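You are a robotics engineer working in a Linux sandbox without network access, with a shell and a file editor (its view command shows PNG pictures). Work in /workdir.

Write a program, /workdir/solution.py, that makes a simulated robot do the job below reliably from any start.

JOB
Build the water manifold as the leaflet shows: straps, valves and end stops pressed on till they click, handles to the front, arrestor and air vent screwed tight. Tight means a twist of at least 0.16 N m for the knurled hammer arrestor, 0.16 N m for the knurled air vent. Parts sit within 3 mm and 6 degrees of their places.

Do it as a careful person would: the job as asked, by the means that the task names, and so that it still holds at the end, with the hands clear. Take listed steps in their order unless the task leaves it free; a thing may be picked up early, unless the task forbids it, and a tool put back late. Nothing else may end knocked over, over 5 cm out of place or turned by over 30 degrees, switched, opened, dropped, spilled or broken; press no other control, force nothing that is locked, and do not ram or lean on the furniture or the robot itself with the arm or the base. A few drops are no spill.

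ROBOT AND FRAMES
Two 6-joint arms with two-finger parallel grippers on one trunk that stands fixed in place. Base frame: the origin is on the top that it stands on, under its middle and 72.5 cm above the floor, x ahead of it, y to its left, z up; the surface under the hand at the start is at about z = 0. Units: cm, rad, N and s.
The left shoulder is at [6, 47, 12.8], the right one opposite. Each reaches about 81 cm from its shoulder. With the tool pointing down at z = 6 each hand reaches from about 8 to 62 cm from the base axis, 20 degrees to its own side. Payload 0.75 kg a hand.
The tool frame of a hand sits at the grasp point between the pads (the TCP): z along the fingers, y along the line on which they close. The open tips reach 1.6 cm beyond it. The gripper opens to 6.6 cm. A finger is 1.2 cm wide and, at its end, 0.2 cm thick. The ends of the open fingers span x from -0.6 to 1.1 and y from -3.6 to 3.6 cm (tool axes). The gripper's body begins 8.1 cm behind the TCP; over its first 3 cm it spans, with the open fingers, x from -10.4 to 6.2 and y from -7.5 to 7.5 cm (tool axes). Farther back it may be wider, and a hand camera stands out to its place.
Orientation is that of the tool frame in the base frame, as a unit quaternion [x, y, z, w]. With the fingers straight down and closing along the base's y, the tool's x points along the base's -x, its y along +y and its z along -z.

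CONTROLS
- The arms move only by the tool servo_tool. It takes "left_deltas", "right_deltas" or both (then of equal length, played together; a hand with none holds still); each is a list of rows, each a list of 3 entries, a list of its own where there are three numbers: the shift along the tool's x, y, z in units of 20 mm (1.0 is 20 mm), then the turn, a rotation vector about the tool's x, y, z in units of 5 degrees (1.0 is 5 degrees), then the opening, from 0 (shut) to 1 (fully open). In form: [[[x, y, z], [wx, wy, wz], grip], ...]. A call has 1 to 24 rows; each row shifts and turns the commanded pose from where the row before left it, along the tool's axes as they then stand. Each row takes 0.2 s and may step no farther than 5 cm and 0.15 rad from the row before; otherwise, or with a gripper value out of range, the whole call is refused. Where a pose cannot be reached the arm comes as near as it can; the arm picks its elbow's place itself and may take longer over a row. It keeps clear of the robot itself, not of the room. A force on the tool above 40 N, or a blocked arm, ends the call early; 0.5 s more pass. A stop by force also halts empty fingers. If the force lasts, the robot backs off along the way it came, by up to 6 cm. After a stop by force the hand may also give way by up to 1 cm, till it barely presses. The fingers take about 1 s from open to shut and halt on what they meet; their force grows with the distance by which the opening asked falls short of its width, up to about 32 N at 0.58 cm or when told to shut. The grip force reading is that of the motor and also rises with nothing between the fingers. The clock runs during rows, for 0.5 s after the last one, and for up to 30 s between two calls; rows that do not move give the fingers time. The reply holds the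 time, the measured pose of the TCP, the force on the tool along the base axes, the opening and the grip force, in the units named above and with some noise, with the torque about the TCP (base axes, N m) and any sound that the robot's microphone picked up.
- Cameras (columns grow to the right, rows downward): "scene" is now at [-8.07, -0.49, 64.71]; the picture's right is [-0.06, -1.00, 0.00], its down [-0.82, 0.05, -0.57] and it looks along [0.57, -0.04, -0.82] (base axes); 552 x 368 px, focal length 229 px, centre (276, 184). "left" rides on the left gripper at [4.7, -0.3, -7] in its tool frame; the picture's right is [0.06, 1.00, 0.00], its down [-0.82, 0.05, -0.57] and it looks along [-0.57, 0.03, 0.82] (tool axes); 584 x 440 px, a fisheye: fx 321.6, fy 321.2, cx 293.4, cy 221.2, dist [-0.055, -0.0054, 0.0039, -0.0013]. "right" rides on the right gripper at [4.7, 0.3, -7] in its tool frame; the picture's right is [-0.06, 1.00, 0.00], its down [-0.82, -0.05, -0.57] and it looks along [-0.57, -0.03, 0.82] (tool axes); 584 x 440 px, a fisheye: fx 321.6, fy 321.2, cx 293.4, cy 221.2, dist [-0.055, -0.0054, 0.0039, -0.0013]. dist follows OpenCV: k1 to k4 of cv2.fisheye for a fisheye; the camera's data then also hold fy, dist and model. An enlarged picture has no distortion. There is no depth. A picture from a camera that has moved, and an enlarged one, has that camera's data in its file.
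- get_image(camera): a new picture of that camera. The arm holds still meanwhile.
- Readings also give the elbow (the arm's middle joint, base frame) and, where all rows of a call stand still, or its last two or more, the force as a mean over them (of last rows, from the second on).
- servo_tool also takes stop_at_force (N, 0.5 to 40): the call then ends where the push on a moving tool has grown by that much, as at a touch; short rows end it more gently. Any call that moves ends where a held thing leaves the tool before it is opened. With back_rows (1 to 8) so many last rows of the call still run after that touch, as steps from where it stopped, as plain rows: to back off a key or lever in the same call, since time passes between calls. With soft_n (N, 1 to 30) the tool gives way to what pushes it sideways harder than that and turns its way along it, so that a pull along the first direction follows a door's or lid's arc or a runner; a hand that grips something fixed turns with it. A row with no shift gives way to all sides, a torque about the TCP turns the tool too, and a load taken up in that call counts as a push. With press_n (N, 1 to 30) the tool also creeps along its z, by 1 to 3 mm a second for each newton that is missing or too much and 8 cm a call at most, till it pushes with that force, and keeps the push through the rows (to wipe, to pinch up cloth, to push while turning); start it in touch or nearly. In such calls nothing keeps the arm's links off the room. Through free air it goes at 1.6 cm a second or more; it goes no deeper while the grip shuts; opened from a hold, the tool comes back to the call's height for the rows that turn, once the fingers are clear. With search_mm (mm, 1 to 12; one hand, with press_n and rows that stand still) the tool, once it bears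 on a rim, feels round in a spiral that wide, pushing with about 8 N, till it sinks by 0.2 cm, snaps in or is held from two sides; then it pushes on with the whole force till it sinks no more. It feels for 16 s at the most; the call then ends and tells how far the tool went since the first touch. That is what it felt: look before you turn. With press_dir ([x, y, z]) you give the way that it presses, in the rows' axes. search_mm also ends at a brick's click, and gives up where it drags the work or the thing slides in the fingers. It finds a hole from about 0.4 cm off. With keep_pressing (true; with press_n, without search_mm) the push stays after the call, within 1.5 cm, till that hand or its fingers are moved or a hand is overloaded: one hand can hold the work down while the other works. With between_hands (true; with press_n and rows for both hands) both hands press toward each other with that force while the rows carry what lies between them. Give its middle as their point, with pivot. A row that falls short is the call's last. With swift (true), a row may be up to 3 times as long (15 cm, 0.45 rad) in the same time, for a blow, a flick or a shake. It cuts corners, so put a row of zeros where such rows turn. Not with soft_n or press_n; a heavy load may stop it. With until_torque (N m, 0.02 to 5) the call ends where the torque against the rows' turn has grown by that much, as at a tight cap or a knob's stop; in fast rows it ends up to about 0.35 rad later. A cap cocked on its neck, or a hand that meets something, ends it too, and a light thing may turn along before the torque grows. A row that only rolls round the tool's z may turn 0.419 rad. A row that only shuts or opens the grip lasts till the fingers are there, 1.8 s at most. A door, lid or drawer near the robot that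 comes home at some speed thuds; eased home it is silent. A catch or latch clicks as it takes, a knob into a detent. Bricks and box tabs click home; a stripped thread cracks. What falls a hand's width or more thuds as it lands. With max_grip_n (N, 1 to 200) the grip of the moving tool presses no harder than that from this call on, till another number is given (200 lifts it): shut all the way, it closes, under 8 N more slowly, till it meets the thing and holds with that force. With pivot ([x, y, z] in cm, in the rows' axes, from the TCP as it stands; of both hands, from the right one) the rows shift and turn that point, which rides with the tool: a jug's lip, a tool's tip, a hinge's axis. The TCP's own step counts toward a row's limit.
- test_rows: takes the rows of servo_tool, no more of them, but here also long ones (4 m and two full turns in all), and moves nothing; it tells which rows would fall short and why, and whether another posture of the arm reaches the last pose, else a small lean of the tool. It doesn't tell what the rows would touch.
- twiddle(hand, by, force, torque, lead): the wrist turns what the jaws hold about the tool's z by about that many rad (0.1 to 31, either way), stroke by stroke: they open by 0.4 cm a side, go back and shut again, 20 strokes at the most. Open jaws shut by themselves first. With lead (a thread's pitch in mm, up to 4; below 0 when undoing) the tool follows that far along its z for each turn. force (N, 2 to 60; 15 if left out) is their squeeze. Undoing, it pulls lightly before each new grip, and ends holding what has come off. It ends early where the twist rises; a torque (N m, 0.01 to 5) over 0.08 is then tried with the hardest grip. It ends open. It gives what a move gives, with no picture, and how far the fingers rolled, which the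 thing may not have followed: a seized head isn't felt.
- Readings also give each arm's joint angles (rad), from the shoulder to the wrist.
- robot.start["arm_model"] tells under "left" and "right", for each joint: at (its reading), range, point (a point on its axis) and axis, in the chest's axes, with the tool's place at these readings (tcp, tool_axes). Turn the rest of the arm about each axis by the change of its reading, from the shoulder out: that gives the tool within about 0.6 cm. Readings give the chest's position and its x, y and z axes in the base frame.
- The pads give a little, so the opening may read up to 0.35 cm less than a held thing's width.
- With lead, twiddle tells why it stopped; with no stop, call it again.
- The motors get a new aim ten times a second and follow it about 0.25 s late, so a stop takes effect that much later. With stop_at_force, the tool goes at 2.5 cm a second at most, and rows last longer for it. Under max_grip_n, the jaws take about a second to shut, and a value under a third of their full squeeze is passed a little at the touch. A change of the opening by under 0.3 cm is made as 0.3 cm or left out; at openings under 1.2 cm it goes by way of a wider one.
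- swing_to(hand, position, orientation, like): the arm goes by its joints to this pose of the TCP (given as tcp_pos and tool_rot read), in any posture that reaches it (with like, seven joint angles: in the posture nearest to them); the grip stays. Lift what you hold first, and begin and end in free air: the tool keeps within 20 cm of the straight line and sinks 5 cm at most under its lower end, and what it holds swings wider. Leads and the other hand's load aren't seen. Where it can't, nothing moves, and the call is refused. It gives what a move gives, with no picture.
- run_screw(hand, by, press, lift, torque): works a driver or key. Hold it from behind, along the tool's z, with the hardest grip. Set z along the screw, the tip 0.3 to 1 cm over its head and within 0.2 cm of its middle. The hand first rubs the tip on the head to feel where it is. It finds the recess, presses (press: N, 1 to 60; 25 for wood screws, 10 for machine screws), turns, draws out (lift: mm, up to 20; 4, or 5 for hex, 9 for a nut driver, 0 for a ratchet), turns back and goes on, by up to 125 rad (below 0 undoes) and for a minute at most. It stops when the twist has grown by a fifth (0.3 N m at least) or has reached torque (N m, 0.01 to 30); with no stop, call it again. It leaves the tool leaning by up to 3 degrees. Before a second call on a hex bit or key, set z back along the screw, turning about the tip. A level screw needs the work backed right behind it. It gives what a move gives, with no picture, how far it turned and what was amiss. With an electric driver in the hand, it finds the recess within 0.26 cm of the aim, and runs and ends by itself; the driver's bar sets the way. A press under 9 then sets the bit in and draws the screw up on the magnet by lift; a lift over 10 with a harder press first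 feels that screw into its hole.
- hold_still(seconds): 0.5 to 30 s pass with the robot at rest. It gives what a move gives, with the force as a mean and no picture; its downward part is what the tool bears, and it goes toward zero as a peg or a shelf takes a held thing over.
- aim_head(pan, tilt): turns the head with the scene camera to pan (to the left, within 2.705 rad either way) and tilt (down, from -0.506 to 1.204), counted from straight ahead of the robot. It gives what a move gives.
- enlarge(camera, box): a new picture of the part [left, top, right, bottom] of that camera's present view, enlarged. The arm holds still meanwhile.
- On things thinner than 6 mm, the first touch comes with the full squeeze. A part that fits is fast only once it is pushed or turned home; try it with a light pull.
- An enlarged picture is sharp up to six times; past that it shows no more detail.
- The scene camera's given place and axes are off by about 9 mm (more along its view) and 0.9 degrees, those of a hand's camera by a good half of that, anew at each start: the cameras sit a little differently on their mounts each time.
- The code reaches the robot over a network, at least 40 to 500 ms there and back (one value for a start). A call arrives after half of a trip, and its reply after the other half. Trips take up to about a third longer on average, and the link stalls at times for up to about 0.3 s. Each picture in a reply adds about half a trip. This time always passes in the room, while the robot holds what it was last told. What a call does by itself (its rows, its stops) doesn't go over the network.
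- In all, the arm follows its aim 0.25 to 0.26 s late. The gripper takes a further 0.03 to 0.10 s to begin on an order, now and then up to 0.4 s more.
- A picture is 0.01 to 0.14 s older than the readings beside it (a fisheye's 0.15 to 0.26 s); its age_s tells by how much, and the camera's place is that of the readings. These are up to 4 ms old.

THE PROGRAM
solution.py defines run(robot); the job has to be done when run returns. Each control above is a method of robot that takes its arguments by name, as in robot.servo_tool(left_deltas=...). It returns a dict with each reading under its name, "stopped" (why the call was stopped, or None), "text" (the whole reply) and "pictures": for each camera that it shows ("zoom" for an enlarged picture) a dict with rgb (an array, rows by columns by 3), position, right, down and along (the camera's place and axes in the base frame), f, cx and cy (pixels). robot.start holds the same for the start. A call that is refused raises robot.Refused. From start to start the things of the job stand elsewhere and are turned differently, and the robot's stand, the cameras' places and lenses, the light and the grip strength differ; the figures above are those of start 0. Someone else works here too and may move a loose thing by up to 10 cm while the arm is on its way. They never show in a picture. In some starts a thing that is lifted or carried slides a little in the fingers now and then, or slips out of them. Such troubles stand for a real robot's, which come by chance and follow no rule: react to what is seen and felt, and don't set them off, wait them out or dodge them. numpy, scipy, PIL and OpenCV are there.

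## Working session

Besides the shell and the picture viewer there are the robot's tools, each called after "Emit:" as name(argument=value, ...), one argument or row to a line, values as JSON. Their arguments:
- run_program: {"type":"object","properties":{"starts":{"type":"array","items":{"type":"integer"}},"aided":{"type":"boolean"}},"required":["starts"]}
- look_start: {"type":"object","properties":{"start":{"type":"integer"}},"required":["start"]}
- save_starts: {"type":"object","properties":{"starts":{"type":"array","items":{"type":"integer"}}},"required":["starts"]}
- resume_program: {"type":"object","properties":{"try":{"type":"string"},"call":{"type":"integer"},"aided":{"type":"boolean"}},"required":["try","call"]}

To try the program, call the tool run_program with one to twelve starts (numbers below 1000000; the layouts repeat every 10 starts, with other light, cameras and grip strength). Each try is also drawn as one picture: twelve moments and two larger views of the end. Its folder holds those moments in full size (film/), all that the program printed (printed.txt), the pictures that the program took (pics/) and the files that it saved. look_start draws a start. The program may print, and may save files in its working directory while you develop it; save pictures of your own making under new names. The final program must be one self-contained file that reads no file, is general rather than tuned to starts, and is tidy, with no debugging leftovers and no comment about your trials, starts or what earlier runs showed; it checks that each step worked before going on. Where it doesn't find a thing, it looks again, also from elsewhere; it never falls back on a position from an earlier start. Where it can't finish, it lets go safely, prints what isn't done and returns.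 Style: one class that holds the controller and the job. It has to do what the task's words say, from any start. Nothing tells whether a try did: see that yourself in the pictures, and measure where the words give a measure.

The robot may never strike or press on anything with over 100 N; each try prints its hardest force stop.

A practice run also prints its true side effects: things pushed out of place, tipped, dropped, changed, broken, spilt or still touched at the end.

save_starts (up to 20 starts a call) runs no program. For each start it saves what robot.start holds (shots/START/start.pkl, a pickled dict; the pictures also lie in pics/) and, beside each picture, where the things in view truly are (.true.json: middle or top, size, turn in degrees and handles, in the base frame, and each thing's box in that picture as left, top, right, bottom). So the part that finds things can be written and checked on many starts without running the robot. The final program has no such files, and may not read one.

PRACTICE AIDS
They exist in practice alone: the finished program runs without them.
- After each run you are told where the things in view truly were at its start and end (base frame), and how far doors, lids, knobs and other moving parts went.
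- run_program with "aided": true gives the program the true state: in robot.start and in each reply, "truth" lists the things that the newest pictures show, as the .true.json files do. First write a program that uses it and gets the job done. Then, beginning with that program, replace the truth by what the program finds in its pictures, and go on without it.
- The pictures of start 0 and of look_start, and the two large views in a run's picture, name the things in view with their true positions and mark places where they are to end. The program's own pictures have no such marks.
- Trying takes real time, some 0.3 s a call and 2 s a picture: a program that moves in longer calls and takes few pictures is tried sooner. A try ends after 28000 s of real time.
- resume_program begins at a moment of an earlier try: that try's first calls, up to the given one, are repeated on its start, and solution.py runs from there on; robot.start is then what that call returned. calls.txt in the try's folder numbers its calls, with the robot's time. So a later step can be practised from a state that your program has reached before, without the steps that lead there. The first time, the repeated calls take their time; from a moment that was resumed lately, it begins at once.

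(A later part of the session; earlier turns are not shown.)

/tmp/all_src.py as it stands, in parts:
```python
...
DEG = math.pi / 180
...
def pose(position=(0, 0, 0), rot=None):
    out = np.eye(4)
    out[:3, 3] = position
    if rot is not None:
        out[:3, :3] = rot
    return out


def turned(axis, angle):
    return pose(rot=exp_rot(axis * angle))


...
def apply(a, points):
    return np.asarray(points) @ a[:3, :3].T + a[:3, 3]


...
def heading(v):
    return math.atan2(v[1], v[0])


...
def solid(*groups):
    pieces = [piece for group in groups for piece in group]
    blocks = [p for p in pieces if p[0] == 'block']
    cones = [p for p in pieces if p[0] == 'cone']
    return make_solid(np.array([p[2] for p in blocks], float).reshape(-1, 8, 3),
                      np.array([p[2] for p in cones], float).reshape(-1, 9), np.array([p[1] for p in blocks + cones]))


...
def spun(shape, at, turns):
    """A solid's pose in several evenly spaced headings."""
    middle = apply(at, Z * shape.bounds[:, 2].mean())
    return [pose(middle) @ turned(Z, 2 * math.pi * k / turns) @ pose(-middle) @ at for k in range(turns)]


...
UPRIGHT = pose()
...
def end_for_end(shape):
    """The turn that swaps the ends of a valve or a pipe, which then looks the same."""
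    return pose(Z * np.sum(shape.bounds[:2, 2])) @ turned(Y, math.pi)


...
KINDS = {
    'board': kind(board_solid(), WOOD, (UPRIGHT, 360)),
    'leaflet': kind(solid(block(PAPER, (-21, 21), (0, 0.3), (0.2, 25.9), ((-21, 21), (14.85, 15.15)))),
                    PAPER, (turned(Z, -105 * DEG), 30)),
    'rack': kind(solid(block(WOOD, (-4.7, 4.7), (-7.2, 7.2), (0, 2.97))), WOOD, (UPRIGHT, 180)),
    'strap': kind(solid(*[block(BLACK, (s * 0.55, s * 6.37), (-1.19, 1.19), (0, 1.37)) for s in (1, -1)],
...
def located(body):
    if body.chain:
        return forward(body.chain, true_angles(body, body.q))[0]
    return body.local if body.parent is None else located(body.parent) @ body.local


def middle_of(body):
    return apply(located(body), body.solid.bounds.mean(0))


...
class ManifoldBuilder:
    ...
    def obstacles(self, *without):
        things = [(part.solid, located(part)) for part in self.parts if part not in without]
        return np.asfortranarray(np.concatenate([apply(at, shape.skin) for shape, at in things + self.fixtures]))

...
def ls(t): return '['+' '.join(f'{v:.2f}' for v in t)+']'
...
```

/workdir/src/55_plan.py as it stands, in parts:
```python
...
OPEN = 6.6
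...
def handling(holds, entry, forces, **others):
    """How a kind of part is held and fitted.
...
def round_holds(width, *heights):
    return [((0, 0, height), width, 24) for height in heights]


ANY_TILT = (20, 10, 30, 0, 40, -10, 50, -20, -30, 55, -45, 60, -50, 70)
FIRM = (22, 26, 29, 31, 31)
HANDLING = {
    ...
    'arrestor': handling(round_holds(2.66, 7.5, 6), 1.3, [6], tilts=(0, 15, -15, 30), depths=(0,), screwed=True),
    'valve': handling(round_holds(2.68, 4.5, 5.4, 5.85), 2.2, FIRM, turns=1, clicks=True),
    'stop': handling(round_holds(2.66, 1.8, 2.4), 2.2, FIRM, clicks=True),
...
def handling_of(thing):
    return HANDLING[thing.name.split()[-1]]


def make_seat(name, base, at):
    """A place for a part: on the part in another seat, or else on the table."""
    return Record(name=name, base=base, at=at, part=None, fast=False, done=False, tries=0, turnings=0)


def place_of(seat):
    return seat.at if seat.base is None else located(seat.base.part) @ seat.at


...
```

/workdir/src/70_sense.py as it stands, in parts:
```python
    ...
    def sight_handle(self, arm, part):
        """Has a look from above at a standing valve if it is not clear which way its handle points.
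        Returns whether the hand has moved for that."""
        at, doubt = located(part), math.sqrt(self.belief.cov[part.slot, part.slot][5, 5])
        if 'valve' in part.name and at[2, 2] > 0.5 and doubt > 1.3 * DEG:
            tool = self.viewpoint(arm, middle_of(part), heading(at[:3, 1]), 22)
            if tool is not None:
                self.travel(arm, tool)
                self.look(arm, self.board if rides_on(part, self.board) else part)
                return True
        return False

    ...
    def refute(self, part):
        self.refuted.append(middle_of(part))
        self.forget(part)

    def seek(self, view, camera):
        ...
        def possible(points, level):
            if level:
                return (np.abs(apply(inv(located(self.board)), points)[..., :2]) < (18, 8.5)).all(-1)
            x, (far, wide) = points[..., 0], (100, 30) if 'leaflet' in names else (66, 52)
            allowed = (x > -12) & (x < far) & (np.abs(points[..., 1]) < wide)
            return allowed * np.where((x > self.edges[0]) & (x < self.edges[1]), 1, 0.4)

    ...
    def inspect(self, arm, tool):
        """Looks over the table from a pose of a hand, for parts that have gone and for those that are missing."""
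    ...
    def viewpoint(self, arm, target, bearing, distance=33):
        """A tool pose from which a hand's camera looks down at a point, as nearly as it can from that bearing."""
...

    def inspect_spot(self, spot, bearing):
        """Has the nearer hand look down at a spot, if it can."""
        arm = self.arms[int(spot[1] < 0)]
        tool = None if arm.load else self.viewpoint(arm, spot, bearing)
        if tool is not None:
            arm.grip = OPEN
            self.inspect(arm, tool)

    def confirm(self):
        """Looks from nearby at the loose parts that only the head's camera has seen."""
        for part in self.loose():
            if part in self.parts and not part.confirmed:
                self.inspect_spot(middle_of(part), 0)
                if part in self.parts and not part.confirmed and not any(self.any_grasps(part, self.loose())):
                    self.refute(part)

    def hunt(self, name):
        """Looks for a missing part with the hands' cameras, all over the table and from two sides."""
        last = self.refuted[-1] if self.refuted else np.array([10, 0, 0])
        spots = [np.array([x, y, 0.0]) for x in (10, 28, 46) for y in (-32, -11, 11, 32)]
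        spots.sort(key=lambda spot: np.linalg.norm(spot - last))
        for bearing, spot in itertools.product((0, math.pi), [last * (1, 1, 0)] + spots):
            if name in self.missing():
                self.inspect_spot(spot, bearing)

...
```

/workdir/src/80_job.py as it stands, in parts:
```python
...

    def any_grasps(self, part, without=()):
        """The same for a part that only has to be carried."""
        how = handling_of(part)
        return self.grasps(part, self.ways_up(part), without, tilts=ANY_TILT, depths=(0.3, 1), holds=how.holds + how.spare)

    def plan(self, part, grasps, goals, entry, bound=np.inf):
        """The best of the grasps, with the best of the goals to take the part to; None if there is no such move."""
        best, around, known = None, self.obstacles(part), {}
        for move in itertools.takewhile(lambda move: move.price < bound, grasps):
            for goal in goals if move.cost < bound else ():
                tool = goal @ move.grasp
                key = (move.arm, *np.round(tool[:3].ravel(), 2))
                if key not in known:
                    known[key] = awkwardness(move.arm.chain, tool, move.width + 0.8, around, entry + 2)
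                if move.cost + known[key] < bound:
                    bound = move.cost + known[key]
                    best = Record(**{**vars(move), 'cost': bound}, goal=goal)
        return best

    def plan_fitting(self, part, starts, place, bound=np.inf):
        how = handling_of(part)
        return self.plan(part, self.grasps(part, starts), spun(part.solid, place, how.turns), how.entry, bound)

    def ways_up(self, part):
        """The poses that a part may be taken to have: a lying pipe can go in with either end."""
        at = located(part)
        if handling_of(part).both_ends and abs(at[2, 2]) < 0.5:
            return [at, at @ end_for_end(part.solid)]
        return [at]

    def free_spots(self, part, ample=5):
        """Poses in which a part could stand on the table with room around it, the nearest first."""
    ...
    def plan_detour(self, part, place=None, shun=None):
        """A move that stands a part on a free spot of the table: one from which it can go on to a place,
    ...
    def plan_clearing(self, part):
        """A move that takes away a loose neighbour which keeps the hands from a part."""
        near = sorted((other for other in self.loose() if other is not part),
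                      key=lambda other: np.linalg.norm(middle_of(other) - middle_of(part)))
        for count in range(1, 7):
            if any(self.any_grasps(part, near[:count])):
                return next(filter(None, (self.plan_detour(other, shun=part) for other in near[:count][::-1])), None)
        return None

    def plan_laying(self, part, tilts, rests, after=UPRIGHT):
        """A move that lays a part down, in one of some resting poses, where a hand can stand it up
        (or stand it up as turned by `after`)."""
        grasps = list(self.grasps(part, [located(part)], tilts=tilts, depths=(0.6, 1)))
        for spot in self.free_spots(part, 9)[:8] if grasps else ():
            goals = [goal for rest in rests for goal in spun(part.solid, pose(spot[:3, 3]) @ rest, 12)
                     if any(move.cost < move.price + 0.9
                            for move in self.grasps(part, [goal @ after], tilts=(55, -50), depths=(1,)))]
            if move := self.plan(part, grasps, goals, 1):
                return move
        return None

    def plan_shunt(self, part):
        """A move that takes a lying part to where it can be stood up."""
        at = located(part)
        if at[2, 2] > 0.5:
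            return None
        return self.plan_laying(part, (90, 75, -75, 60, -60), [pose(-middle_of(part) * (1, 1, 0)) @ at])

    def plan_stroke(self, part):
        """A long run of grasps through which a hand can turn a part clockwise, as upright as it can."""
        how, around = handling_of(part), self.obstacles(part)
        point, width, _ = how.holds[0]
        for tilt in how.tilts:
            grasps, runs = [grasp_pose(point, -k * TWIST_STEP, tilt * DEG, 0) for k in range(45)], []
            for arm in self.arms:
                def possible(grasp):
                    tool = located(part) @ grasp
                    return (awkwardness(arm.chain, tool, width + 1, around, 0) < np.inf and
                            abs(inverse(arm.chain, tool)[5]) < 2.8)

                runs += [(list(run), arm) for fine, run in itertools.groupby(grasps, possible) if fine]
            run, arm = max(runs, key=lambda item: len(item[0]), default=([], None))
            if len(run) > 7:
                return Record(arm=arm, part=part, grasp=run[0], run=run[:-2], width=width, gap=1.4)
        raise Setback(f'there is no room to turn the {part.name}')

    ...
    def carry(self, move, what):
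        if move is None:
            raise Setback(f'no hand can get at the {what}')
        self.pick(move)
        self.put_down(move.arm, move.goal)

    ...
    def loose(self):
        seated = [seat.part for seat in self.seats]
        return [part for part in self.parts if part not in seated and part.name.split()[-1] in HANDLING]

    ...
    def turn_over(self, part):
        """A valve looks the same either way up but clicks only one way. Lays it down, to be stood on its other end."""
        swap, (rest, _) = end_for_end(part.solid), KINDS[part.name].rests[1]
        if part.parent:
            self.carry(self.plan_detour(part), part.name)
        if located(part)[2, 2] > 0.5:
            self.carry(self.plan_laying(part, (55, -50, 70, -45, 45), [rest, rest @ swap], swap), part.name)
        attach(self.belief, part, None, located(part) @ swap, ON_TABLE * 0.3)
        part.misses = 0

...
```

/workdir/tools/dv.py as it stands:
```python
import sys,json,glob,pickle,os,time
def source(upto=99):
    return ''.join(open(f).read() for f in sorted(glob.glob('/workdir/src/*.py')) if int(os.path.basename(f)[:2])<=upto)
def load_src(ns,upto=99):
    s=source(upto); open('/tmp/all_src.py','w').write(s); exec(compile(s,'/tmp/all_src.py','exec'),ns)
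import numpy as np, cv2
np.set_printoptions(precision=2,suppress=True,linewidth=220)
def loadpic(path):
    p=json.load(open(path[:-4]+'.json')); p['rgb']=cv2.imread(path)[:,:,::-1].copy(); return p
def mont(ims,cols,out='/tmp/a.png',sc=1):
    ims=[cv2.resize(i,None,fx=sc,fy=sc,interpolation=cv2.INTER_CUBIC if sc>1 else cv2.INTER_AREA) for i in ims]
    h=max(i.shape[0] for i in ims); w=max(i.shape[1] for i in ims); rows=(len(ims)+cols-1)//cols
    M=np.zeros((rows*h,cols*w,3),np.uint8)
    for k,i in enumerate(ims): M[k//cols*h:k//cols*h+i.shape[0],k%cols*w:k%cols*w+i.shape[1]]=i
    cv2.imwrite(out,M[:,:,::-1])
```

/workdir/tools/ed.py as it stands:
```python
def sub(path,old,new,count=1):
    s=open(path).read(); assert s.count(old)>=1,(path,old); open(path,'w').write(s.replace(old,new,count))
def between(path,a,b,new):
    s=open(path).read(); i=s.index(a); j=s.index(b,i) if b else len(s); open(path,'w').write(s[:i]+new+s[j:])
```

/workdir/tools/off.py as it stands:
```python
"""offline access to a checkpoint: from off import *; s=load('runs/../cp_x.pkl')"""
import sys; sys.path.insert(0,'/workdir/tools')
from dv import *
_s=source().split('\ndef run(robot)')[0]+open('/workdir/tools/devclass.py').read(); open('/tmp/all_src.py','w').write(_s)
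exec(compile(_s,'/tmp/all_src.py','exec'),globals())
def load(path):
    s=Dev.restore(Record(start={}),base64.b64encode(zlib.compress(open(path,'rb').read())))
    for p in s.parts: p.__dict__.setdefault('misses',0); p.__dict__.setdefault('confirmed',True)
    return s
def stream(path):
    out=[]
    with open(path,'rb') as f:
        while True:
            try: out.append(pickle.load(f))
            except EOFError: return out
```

```bash
cd /workdir/tools; cat > /tmp/t4.py <<'E'
import sys; sys.path.insert(0,'/workdir/tools')
from off import *
import glob
for f in sorted(glob.glob('/workdir/runs/0[23]*/cp_01_*.pkl')):
    try:
        d=pickle.load(open(f,'rb'))
    except Exception as e: print(f,e); continue
    print(f.split('/')[3],np.round(d.get('edges',[0,0]),1))
E
OMP_NUM_THREADS=1 python3 /tmp/t4.py | uniq; cat rec_survey.py; cat rec_cal.py
```

```text
024_start0 [0 0]
027_start7 [0 0]
029_start110 [-7.4 74.3]
029_start115 [-4.9 76.5]
030_start121 [-10.1  72.3]
030_start122 [-10.5  75.2]
030_start123 [-11.   70.2]
030_start124 [-10.2  72.7]
030_start126 [-11.5  72.2]
030_start127 [-20.9  60.1]
030_start128 [-11.3 103.6]
030_start129 [-18.1  62. ]
032_start131 [-10.7  71.4]
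032_start132 [-8.6 76.3]
032_start137 [-14.8  64.5]
032_start139 [-15.8  97.1]
033_start141 [-11.1  71.2]
033_start142 [-10.9  73.2]
033_start147 [-12.1  60.7]
033_start149 [-20.5  59.4]
from rec import *
LAY=pickle.load(open('/workdir/layouts.pkl','rb'))
def judge(s,k):
    T=[(n,at) for n,at in LAY[k%10]]; mid=lambda n,at: apply(at,KINDS[n].solid.bounds.mean(0))
    off=middle_of(s.board)-mid(*[t for t in T if t[0]=='board'][0]) if s.board else 0; bad=[]; used=set()
    for p in s.parts:
        if p.name=='leaflet': continue
        c=[(np.linalg.norm(mid(n,at)+off-middle_of(p)),i,at) for i,(n,at) in enumerate(T) if n==p.name and i not in used]
        d,i,at=min(c,key=lambda x:x[0]); L=located(p)
        ang=math.degrees(math.acos(np.clip(L[:3,2]@at[:3,2],-1,1))); yaw=math.degrees(math.acos(np.clip(L[:3,1]@at[:3,1],-1,1)))
        wrong=d>1.3 or (ang>20 and not('valve' in p.name and ang>160)) or (yaw>20 and p.name.split()[-1] in('valve','bar','board'))
        if d<1.3: used.add(i)
        if wrong or p.fit<0.45: bad.append(f'{"WRONG " if wrong else ""}{p.name}{ls(middle_of(p)[:2])} d{d:.1f} a{ang:.0f} y{yaw:.0f} {p.seen:.0f}/{p.fit:.2f}')
    return ' ; '.join(bad)
if __name__=='__main__':
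  G=list(everything())
  for get in G[int(sys.argv[1])::2]:
    k,st,R=get()
    if len(sys.argv)>2 and str(k) not in sys.argv[2:]: continue
    s=Dev(Record(start=st)); feed(s,R[:5]); s.n=k; t0=time.time(); s.survey(); del s.picture
    print(k,f'{time.time()-t0:.0f}s',s.edges.ravel().round(),f'{s.scene.gain:.2f} missing',s.missing(),'|',judge(s,k),flush=True)
    s.checkpoint('S')
from rec import *
def overall(s):
    P=[p for p in s.parts if p.name!='leaflet']; n=sum(p.seen for p in P); return n,sum(p.seen*p.fit for p in P)/max(n,1)
if __name__=='__main__':
  for f in recs()[int(sys.argv[1])::2]:
    k,st,R=opened(f); s=load(f'cp_S_{k}.pkl'); feed(s,R[5:]); out=f'{k} '; cnt={}; bad=[]
    for i,(c,r,p) in enumerate(R[5:]):
        arm=s.arms[c=='right']; v=s.hand_view(arm); v.pose=located(arm.camera); cnt[c]=cnt.get(c,0)+1; t0=time.time()
        if cnt[c]==1: s.orient(v,arm) if hasattr(s,'orient') else s.match(v,arm.camera,[arm.fingers,s.parts])
        else: s.match(v,arm.camera)
        s.n=k*10+i; s.draw(v,arm.camera); n,fit=overall(s); bad.append(s.poor(0.5)); out+=f' {c[0]}{n:.0f}/{fit:.2f}'+(f'({time.time()-t0:.0f}s f{np.mean([f.fit for f in arm.fingers]):.2f})' if cnt[c]==1 else '')
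    print(out,'\n     ',' '.join(bad),'\n     ',ls(s.arms[0].error[:6]/DEG),ls(s.arms[1].error[:6]/DEG),flush=True)
```

```bash
cd /workdir; cat > /tmp/t5.py <<'E'
import re,glob,collections,numpy as np
D=collections.defaultdict(list)
for f in sorted(glob.glob('/workdir/runs/03[0-3]*/log.txt')):
    for l in open(f):
        if '  look ' in l:
            body=l.split('look ')[1].split('| poor')[0]
            for m in re.finditer(r'(\w+) (\d+)/([\d.]+)( moved \[([^\]]*)\])?',body):
                D[m[1].split('_')[-1]].append((float(m[3]),int(m[2]),m[5],f.split('/')[3],l.split()[0]))
for k,v in D.items():
    a=np.array([x[0] for x in v]); print(k,len(v),np.percentile(a,[1,5,25,50]).round(2))
    if k not in('load','board'): print('   ',[x for x in sorted(v,key=lambda x:x[0])[:8]])
    print('  moved',[(x[0],x[2][:11],x[3][-3:],x[4]) for x in v if x[2] and np.hypot(*map(float,x[2].split()[:2]))>0.6][:20])
E
python3 /tmp/t5.py
```

```text
bar 93 [0.57 0.6  0.68 0.7 ]
    [(0.56, 264, None, '030_start127', '[123'), (0.57, 258, None, '030_start127', '[90'), (0.58, 294, '0.11 -1.46 -0.00 0.18 0.15 -0.09', '033_start142', '[50'), (0.6, 342, None, '030_start124', '[23'), (0.6, 275, None, '030_start127', '[86'), (0.6, 348, None, '032_start137', '[23'), (0.61, 356, None, '030_start123', '[23'), (0.61, 330, None, '030_start127', '[23')]
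  moved [(0.66, '0.60 0.92 -', '142', '[48'), (0.58, '0.11 -1.46 ', '142', '[50')]
load 619 [0.47 0.53 0.61 0.66]
  moved []
board 849 [0.42 0.54 0.65 0.69]
  moved [(0.64, '-0.26 0.61 ', '131', '[270'), (0.43, '-0.40 0.79 ', '139', '[459'), (0.46, '-1.24 1.84 ', '139', '[483')]
strap 61 [0.55 0.57 0.63 0.67]
    [(0.55, 122, None, '030_start122', '[84'), (0.55, 127, None, '032_start132', '[85'), (0.56, 170, None, '032_start137', '[89'), (0.57, 120, None, '030_start127', '[169'), (0.58, 168, None, '030_start122', '[106'), (0.59, 171, None, '030_start122', '[86'), (0.59, 155, None, '030_start127', '[171'), (0.59, 162, None, '032_start139', '[70')]
  moved []
vent 47 [0.64 0.66 0.7  0.72]
    [(0.64, 130, None, '033_start141', '[120'), (0.65, 183, None, '030_start127', '[219'), (0.66, 183, None, '030_start123', '[118'), (0.66, 194, None, '032_start131', '[168'), (0.67, 132, None, '030_start121', '[116'), (0.67, 138, None, '032_start131', '[166'), (0.68, 104, None, '030_start127', '[217'), (0.69, 99, None, '030_start122', '[124')]
  moved []
arrestor 37 [0.61 0.63 0.66 0.68]
    [(0.61, 186, None, '030_start127', '[289'), (0.62, 189, None, '032_start137', '[319'), (0.63, 115, None, '030_start127', '[287'), (0.64, 116, None, '032_start131', '[283'), (0.65, 184, None, '030_start121', '[212'), (0.65, 200, None, '030_start127', '[268'), (0.65, 194, None, '032_start137', '[338'), (0.65, 188, None, '033_start141', '[223')]
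  moved []
valve 138 [0.46 0.52 0.64 0.7 ]
    [(0.42, 98, None, '033_start141', '[355'), (0.45, 109, None, '030_start126', '[304'), (0.47, 145, None, '030_start124', '[329'), (0.48, 201, None, '030_start128', '[269'), (0.49, 139, None, '030_start121', '[372'), (0.5, 132, None, '033_start141', '[475'), (0.52, 127, None, '030_start123', '[287'), (0.52, 211, None, '033_start141', '[520')]
  moved [(0.74, '-0.79 -0.21', '124', '[288'), (0.65, '0.28 0.98 -', '141', '[492')]
stop 12 [0.57 0.59 0.7  0.74]
    [(0.57, 78, None, '033_start147', '[461'), (0.6, 89, None, '033_start141', '[563'), (0.64, 49, None, '033_start141', '[582'), (0.72, 75, None, '033_start141', '[584'), (0.73, 85, None, '030_start127', '[519'), (0.73, 42, None, '033_start147', '[459'), (0.74, 53, None, '030_start127', '[517'), (0.75, 74, None, '030_start127', '[492')]
  moved []
rack 36 [0.67 0.68 0.72 0.74]
    [(0.67, 192, None, '030_start127', '[615'), (0.67, 261, None, '033_start141', '[675'), (0.68, 182, None, '030_start127', '[562'), (0.7, 240, None, '030_start127', '[540'), (0.7, 272, None, '030_start127', '[542'), (0.7, 260, None, '033_start141', '[631'), (0.71, 233, None, '030_start127', '[560'), (0.71, 244, None, '030_start127', '[594')]
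  moved []
pipe 36 [0.56 0.68 0.74 0.8 ]
    [(0.51, 85, None, '033_start141', '[675'), (0.66, 96, None, '030_start127', '[615'), (0.69, 68, None, '030_start127', '[560'), (0.69, 87, None, '033_start141', '[718'), (0.7, 68, None, '030_start127', '[635'), (0.72, 98, None, '030_start127', '[562'), (0.72, 89, None, '033_start147', '[582'), (0.73, 87, None, '033_start141', '[631')]
  moved []
```

```bash
cd /workdir; python3 tools/mont.py 2>&1 | head -5; cat tools/mont.py
```

```text
Traceback (most recent call last):
  File "/workdir/tools/mont.py", line 3, in <module>
    out=sys.argv[1]; cols=int(sys.argv[2]); sc=float(sys.argv[3]); fs=sys.argv[4:]
        ~~~~~~~~^^^
IndexError: list index out of range
import sys,cv2,numpy as np
# usage: mont.py out cols scale files...
out=sys.argv[1]; cols=int(sys.argv[2]); sc=float(sys.argv[3]); fs=sys.argv[4:]
ims=[cv2.imread(f) for f in fs]
ims=[cv2.resize(i,None,fx=sc,fy=sc,interpolation=cv2.INTER_CUBIC if sc>1 else cv2.INTER_AREA) for i in ims]
h=max(i.shape[0] for i in ims); w=max(i.shape[1] for i in ims)
rows=(len(ims)+cols-1)//cols
M=np.zeros((rows*h,cols*w,3),np.uint8)
for k,(i,f) in enumerate(zip(ims,fs)):
    i=i.copy(); cv2.putText(i,f.split('/')[-1][:-4],(3,12),0,0.4,(0,255,255),1)
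    M[k//cols*h:k//cols*h+i.shape[0],k%cols*w:k%cols*w+i.shape[1]]=i
cv2.imwrite(out,M)
```

```bash
cd /workdir; sed -n '/FILL 2 red/,/FILL 3/p' runs/033_start142/log.txt | cut -c1-220 | head -40; python3 tools/mont.py /tmp/m.png 2 0.8 runs/033_start142/ov_0048_right.jpg runs/033_start142/ov_0050_right.jpg; grep -n -B3 -A8 "moved \[-0.79\|moved \[0.28 0.98" runs/030_start124/log.txt runs/033_start141/log.txt | cut -c1-200 | head -50
```

```text
[46 98s] FILL 2 red bar
[46 98s] PICK red bar [9.15 -11.79 2.33] right cost 3.39 tilt 30 h (0, 0, 3.9) w 1.54 gap 1.8 hid 1  to [23.28 -5.08 3.00]
[48 104s]   look red_bar 322/0.66 moved [0.60 0.92 -0.01 0.14 0.15 -0.03]  | poor 
[50 106s]   look red_bar 294/0.58 moved [0.11 -1.46 -0.00 0.18 0.15 -0.09]  | poor 
[53 111s]   > servo_tool stopped in row 2 (right hand): the force on the tool passed its limit at 40 N (the readings are from after the stop); the commanded pose is now the measured one  
[54 112s] SETBACK the arm was stopped on its way
[62 120s]   forget red bar [10.33 -12.17 2.34] 212/0.33
[62 120s]   found red bar [10.45 -2.88 2.36] up 1.0 yaw -90
[62 120s] SURVEY 6s missing [] poor 
[62 120s] INSPECT [10.44 -2.88 2.36] 0
[65 133s] FILL 2 red bar
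[65 133s] PICK red bar [10.43 -2.85 2.36] right cost 3.67 tilt 40 h (0, 0, 3.9) w 1.54 gap 1.8 hid 1  to [23.24 -5.05 3.03]
[67 138s]   look red_bar 295/0.71  | poor 
[69 141s]   look red_bar 250/0.70  | poor 
[71 144s]   settled 2 [0.10 -0.08 -0.04 -0.26 -0.14 -0.09]
[74 147s]   look  load 287/0.72  | poor 
[74 147s]   in hand [0.03 0.09 0.07 -0.15 -0.21 -0.25] w 1.5 grip 33.4
[76 151s]   look board 53/0.75 load 274/0.70  | poor 
[78 154s]   look board 5/1.00 load 298/0.71  | poor 
[80 157s]   settled 2 [-0.04 -0.06 -0.08 -0.31 0.08 -0.01]
[85 164s]   press 5  went [0.02 0.02 -0.52 0.24 0.08 0.01] over -0.01 F [1.3, 0.8, 3.0] w 1.5
[87 167s]   push 5 went [0.03 0.01 -0.01 0.05 -0.14 0.15] F [-0.3, -1.9, 3.9] T [-0.02, -0.15, 0.07] w 1.5 q [0.93 0.58 1.38 0.58 1.53 -2.19]
[91 172s]   look board 408/0.77  | poor board:15/0.44
[91 172s] DONE red bar misfit 0.05 [0.00 -0.02 -0.04 -0.08 0.01 0.02] 326/0.80
[91 172s] FILL 3 strap
runs/030_start124/log.txt-186-[284 521s] FILL 9 blue valve
runs/030_start124/log.txt-187-[284 521s] PICK blue valve [7.81 30.82 3.00] left cost 2.81 tilt -45 h (0, 0, 5.7) w 2.68 gap 1.8 hid 0  to [20.00 33.00 0.00]
runs/030_start124/log.txt-188-[286 533s]   look blue_valve 110/0.65  | poor 
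runs/030_start124/log.txt:189:[288 535s]   look blue_valve 88/0.74 moved [-0.79 -0.21 -0.00 0.15 0.10 -1.93]  | poor 
runs/030_start124/log.txt-190-[289 537s]   settled 1 [0.09 0.06 -0.07 0.10 -0.03 0.03]
runs/030_start124/log.txt-191-[292 541s]   look  load 24/0.71  | poor 
runs/030_start124/log.txt-192-[292 541s]   in hand [0.09 0.01 -0.16 0.30 0.23 -0.30] w 2.53 grip 32.0
runs/030_start124/log.txt-193-[292 541s] PUT DOWN blue valve
runs/030_start124/log.txt-194-[294 543s]   look  load 24/0.68  | poor 
runs/030_start124/log.txt-195-[296 546s]   look  load 24/0.69  | poor 
runs/030_start124/log.txt-196-[298 548s]   settled 2 [0.05 -0.01 0.08 -0.01 -0.14 0.20]
runs/030_start124/log.txt-197-[300 551s]   press 3  went [-0.05 0.04 -0.28 0.06 0.09 -0.10] over -5.41 F [1.8, -1.3, 8.0] w 2.53
--
runs/033_start141/log.txt-306-[483 943s]   look  load 61/0.68 slid [-0.04 -0.02 -0.39 -2.86 -9.64 0.21] | poor 
runs/033_start141/log.txt-307-[486 947s]   settled 3 [-0.01 0.04 -0.04 0.10 0.12 0.02]
runs/033_start141/log.txt-308-[488 951s]   press 3  went [0.09 -0.14 -0.58 -0.68 -0.03 0.14] over -5.78 F [0.6, 1.0, 5.7] w 2.56
runs/033_start141/log.txt:309:[492 955s]   look blue_valve 94/0.65 moved [0.28 0.98 -0.00 -0.01 0.00 -1.32]  | poor blue_valve:25/0.50
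runs/033_start141/log.txt-310-[492 955s] PICK blue valve [43.70 3.80 3.10] left cost 0.12 tilt 20 h (0, 0, 4.5) w 2.68 gap 1.8 hid 0  to [30.96 5.68 5.58]
runs/033_start141/log.txt-311-[494 962s]   look blue_valve 126/0.77  | poor 
runs/033_start141/log.txt-312-[494 962s]   handle sd 0.7 
runs/033_start141/log.txt-313-[496 965s]   look blue_valve 192/0.65  | poor 
runs/033_start141/log.txt-314-[499 970s]   settled 3 [-0.09 0.11 -0.19 0.15 0.31 0.16]
runs/033_start141/log.txt-315-[502 974s]   look  load 182/0.59  | poor 
runs/033_start141/log.txt-316-[502 974s]   in hand [-0.04 -0.15 -0.19 -0.73 0.07 1.40] w 2.58 grip 32.7
runs/033_start141/log.txt-317-[504 978s]   look board 557/0.71 load 185/0.65  | poor 
```

View /tmp/m.png

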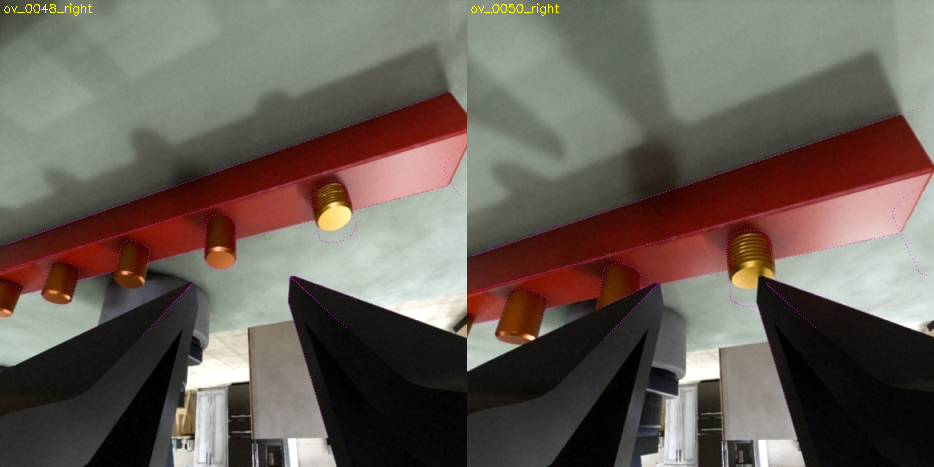

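```bash
cd /workdir; cp -r src src_bak_033; cat > /tmp/e1.py <<'E'
import sys; sys.path.insert(0,'/workdir/tools')
from ed import *
P='/workdir/src/55_plan.py'; S='/workdir/src/70_sense.py'; J='/workdir/src/80_job.py'
sub(P,"""    'valve': handling(round_holds(2.68, 4.5, 5.4, 5.85), 2.2, FIRM, turns=1, clicks=True),""",
"""    'valve': handling(round_holds(2.68, 4.5, 5.4, 5.85), 2.2, FIRM, turns=1, clicks=True,
                      spare=round_holds(2.68, 0.8, 0.35)),""")
sub(P,"FIRM = (22","SHUNT_TILT = (90, -90, 75, -75, 105, -105, 60, -60, 120, -120, 130, -130)\nFIRM = (22")
between(J,"    def any_grasps(self","    def plan(self",'''    def any_grasps(self, part, without=(), tilts=ANY_TILT):
        """The same for a part that only has to be carried."""
        how = handling_of(part)
        return self.grasps(part, self.ways_up(part), without, tilts=tilts, depths=(0.3, 1), holds=how.holds + how.spare)

    def accessible(self, part, without):
        """Whether a hand could move a part if some others were not there."""
        return any(self.any_grasps(part, without)) or is_lying(part) and any(self.any_grasps(part, without, SHUNT_TILT))

''')
sub(P,"def make_seat(","""def is_lying(part):
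    return abs(located(part)[2, 2]) < 0.5


def make_seat(""")
sub(J,"""        at = located(part)
        if handling_of(part).both_ends and abs(at[2, 2]) < 0.5:
            return [at, at @ end_for_end(part.solid)]
        return [at]
""","""        at = located(part)
        return [at, at @ end_for_end(part.solid)] if handling_of(part).both_ends and is_lying(part) else [at]
""")
sub(J,"if any(self.any_grasps(part, near[:count])):","if self.accessible(part, near[:count]):")
between(J,"    def plan_laying(","    def plan_stroke(",'''    def plan_laying(self, part, tilts, rests, after=UPRIGHT):
        """A move that lays a part down, in one of some resting poses, where a hand can stand it up
        (or stand it up as turned by `after`)."""
        grasps = list(self.any_grasps(part, tilts=tilts))
        for spot in self.free_spots(part, 9)[:8] if grasps else ():
            goals = [goal for rest in rests for goal in spun(part.solid, pose(spot[:3, 3]) @ rest, 12)
                     if any(move.cost < move.price + 0.9
                            for move in self.grasps(part, [goal @ after], tilts=(55, -50), depths=(1,)))]
            if move := self.plan(part, grasps, goals, 1):
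                return move
        return None

    def plan_shunt(self, part):
        """A move that takes a lying part to where it can be stood up."""
        rest = pose(-middle_of(part) * (1, 1, 0)) @ located(part)
        return self.plan_laying(part, SHUNT_TILT, [rest]) if is_lying(part) else None

''')
sub(J,"        if located(part)[2, 2] > 0.5:\n            self.carry(self.plan_laying","        if not is_lying(part):\n            self.carry(self.plan_laying")
sub(S,"""        at, doubt = located(part), math.sqrt(self.belief.cov[part.slot, part.slot][5, 5])
        if 'valve' in part.name and at[2, 2] > 0.5 and doubt > 1.3 * DEG:
            tool = self.viewpoint(arm, middle_of(part), heading(at[:3, 1]), 22)""",
"""        doubt = math.sqrt(self.belief.cov[part.slot, part.slot][5, 5])
        if 'valve' in part.name and not is_lying(part) and doubt > 1.3 * DEG:
            tool = self.viewpoint(arm, middle_of(part), heading(located(part)[:3, 1]), 22)""")
sub(S,"else (66, 52)","else (min(66, self.edges[1]), 52)")
between(S,"    def inspect_spot(","    def hunt(",'''    def inspect_spot(self, spot, bearing):
        """Has the nearer hand look down at a spot. Returns whether it could."""
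        arm = self.arms[int(spot[1] < 0)]
        tool = None if arm.load else self.viewpoint(arm, spot, bearing)
        if tool is not None:
            arm.grip = OPEN
            self.inspect(arm, tool)
        return tool is not None

    def confirm(self):
        """Looks from nearby at the loose parts that only the head's camera has seen."""
        for part in self.loose():
            if part in self.parts and not part.confirmed:
                in_view = self.inspect_spot(middle_of(part), 0) and part.seen > 12
                if part in self.parts and not part.confirmed and (in_view or not self.accessible(part, self.loose())):
                    self.refute(part)

''')
E
python3 /tmp/e1.py; cat > /tmp/t6.py <<'E'
import sys; sys.path.insert(0,'/workdir/tools')
from off import *
import glob,time
os.chdir('/tmp')
def tilt(g): return round(math.degrees(math.atan2(-g[2,0],-g[2,2])))
def desc(m): return None if m is None else f'{m.arm.side} cost {m.cost:.2f} tilt {tilt(m.grasp)} h {m.point[2]} to {ls(m.goal[:3,3])} up {m.goal[2,2]:.1f} hd {heading(m.goal[:3,2])/DEG:.0f}'
for st in (142,149):
    s=load(sorted(glob.glob(f'/workdir/runs/033_start{st}/cp_10_*.pkl'))[-1]); seat=s.seats[10]
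    part=[p for p in s.loose() if p.name==seat.name][0]
    t=time.time(); print('fit',desc(s.plan_fitting(part,s.ways_up(part),place_of(seat))),'detour',desc(s.plan_detour(part,place_of(seat))),time.time()-t)
    m=s.plan_shunt(part); print('shunt',desc(m),time.time()-t)
    part.local=m.goal
    print('fit',desc(s.plan_fitting(part,s.ways_up(part),place_of(seat))),'detour',desc(s.plan_detour(part,place_of(seat))),time.time()-t)
E
cd tools; OMP_NUM_THREADS=1 python3 /tmp/t6.py
```

```text
fit None detour None 1.6741445064544678
shunt left cost 2.69 tilt 105 h 0.8 to [22.04 21.61 1.35] up 0.0 hd 75 3.9198122024536133
fit None detour left cost 3.06 tilt -45 h 5.85 to [23.00 24.00 0.00] up 1.0 hd 0 5.465270757675171
fit None detour None 0.8985016345977783
shunt left cost 3.08 tilt 105 h 0.35 to [24.34 34.17 1.35] up 0.0 hd 48 2.586853504180908
fit None detour left cost 2.98 tilt -45 h 5.85 to [26.00 36.00 0.00] up 1.0 hd 0 4.166492938995361
```

```bash
cd /workdir/tools; cat > /tmp/t7.py <<'E'
import sys; sys.path.insert(0,'/workdir/tools')
from off import *
import glob,time
os.chdir('/tmp')
st,cp,name,side,seed=sys.argv[1],sys.argv[2],sys.argv[3].replace('_',' '),int(sys.argv[4]),int(sys.argv[5])
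rng=np.random.default_rng(seed)
s=load(sorted(glob.glob(f'/workdir/runs/033_start{st}/cp_{cp}_*.pkl'))[-1]); seat=s.seats[int(cp)]
part=[p for p in s.loose() if p.name==name][0]
tree=cKDTree(s.obstacles(part)[:,:2]); n=0
while n<int(sys.argv[6]):
    x,y,h=rng.uniform(-2,40),side*rng.uniform(6,42),rng.uniform(-180,180)
    at=pose((x,y,0))@turned(Z,h*DEG)@KINDS[name].rests[1][0]
    if tree.query(apply(at,part.solid.skin)[:,:2])[0].min()<1.5 or math.hypot(x-6,abs(y)-47)<15.5 or (abs(x-located(s.board)[0,3])<10 and abs(y-located(s.board)[1,3])<20): continue
    n+=1; part.local=at; t=time.time(); out=[]
    for k in range(4):
        if s.plan_fitting(part,s.ways_up(part),place_of(seat)): out.append('fit'); break
        m=s.plan_detour(part,place_of(seat)); w='detour'
        if not m: m=s.plan_shunt(part); w='shunt'
        if not m: out.append('NONE acc=%s'%s.accessible(part,s.loose())); break
        out.append(f'{w}{m.cost:.1f}'); part.local=m.goal
    print(f'({x:.0f},{y:.0f}) {h:.0f}',*out,f'{time.time()-t:.0f}s',flush=True)
E
(OMP_NUM_THREADS=1 python3 /tmp/t7.py 142 10 blue_valve 1 0 45 > /tmp/a.txt & OMP_NUM_THREADS=1 python3 /tmp/t7.py 149 10 blue_valve 1 1 45 > /tmp/b.txt; wait); paste /tmp/a.txt /tmp/b.txt | column -t -s$'\t'
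```

```text
bash: column: command not found
```

```bash
paste /tmp/a.txt /tmp/b.txt | expand -t 52
```

```text
(23,32) 16 detour3.2 fit 2s                         (10,23) 173 shunt2.7 detour3.0 fit 8s
(37,35) -179 detour3.2 fit 2s                       (38,32) 15 detour3.2 fit 3s
(11,21) -170 shunt2.6 detour3.7 fit 5s              (-0,25) -15 detour3.6 fit 3s
(3,30) 53 NONE acc=False 3s                         (1,29) 127 NONE acc=False 4s
(24,20) 179 shunt1.6 detour3.4 fit 6s               (34,38) -10 detour3.2 fit 2s
(27,20) -131 shunt1.6 detour3.6 fit 7s              (28,36) -79 shunt1.7 detour3.0 fit 6s
(28,25) -68 detour4.5 fit 2s                        (7,29) 110 shunt4.1 detour3.2 fit 5s
(13,27) -64 detour4.8 fit 2s                        (-1,30) 151 shunt5.7 detour3.5 fit 5s
(23,18) -39 shunt2.1 detour3.0 fit 6s               (33,38) 58 detour3.0 fit 2s
(12,11) -18 detour5.4 fit 4s                        (33,8) 117 shunt1.6 detour3.1 fit 5s
(2,29) 154 shunt5.2 detour3.0 fit 7s                (5,20) -66 NONE acc=False 3s
(16,28) 178 shunt2.2 detour3.0 fit 7s               (-2,15) -28 NONE acc=False 4s
(19,25) 103 shunt1.6 detour3.0 fit 6s               (2,29) -43 detour4.0 fit 2s
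(15,32) 76 shunt2.5 detour3.0 fit 5s                (12,26) -109 shunt2.1 detour3.2 fit 6s
(37,41) -175 detour3.9 fit 2s                       (1,15) 95 NONE acc=False 5s
(34,41) 165 detour6.1 fit 2s                        (16,30) -16 shunt2.1 detour3.2 fit 9s
(33,23) -96 shunt1.7 detour3.1 fit 9s               (23,36) 82 shunt2.4 detour3.3 fit 9s
(32,39) -84 detour3.9 fit 3s                        (13,22) -48 shunt2.1 detour3.3 fit 10s
(21,22) 155 detour5.5 fit 2s                        (3,13) -78 NONE acc=False 6s
(-1,32) -174 NONE acc=False 5s                      (11,17) 28 shunt2.0 detour3.0 fit 10s
(30,24) 154 detour3.7 fit 2s                        (39,34) 105 detour3.1 fit 4s
(12,21) 168 shunt3.9 detour3.5 fit 7s               (19,34) -74 shunt2.1 detour3.5 fit 7s
(10,27) 19 detour3.7 fit 3s                         (34,10) 84 shunt2.1 detour3.1 fit 6s
(32,26) -76 detour4.9 fit 2s                        (6,20) -97 shunt5.7 detour3.5 fit 6s
(23,37) -128 detour4.6 fit 2s                       (24,31) 8 detour3.9 fit 3s
(33,21) 119 detour3.8 fit 3s                        (11,20) 159 shunt2.9 detour3.1 fit 9s
(-2,19) -152 shunt5.6 detour3.1 fit 6s              (13,29) -43 shunt2.1 detour3.5 fit 10s
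(0,20) -25 detour5.4 fit 2s                         (14,24) -174 shunt2.1 detour3.2 fit 6s
(11,16) 131 shunt4.9 detour3.0 fit 5s               (36,7) -71 detour4.9 fit 2s
(35,35) 60 detour3.0 fit 2s                         (23,35) 47 detour3.0 fit 2s
(38,39) 89 detour3.0 fit 2s                         (17,19) -8 shunt2.5 detour3.5 fit 6s
(26,32) -120 detour3.8 fit 3s                       (3,14) 22 detour5.5 fit 3s
(22,28) 166 detour5.8 fit 2s                        (34,32) 37 detour3.0 fit 2s
(1,24) 88 NONE acc=False 5s                         (-1,13) 63 NONE acc=False 3s
(5,20) -157 shunt4.3 detour3.5 fit 6s               (4,24) -128 shunt5.0 detour3.0 fit 5s
(30,39) -134 detour3.1 fit 2s                       (-0,12) -111 NONE acc=False 3s
(25,24) -121 detour4.3 fit 2s                       (38,35) 62 detour3.0 fit 2s
(17,24) 104 shunt1.6 detour3.0 fit 6s               (33,40) -172 detour3.7 fit 2s
(2,27) -109 NONE acc=False 4s                       (3,19) -146 shunt4.9 detour3.2 fit 5s
(32,24) 176 detour3.9 fit 2s                        (16,31) -124 shunt2.3 detour3.0 fit 5s
(18,35) 37 detour4.0 fit 2s                         (7,21) -13 shunt2.7 detour3.3 fit 5s
(26,39) -157 detour5.8 fit 2s                       (33,8) -147 shunt1.6 detour3.1 fit 7s
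(33,20) -63 shunt2.2 detour3.2 fit 5s               (38,33) -58 detour5.2 fit 3s
(40,34) -5 detour4.7 fit 2s                         (4,20) -58 NONE acc=False 5s
(28,34) 108 detour4.2 fit 2s                        (3,23) -147 shunt5.3 detour3.2 fit 7s
```

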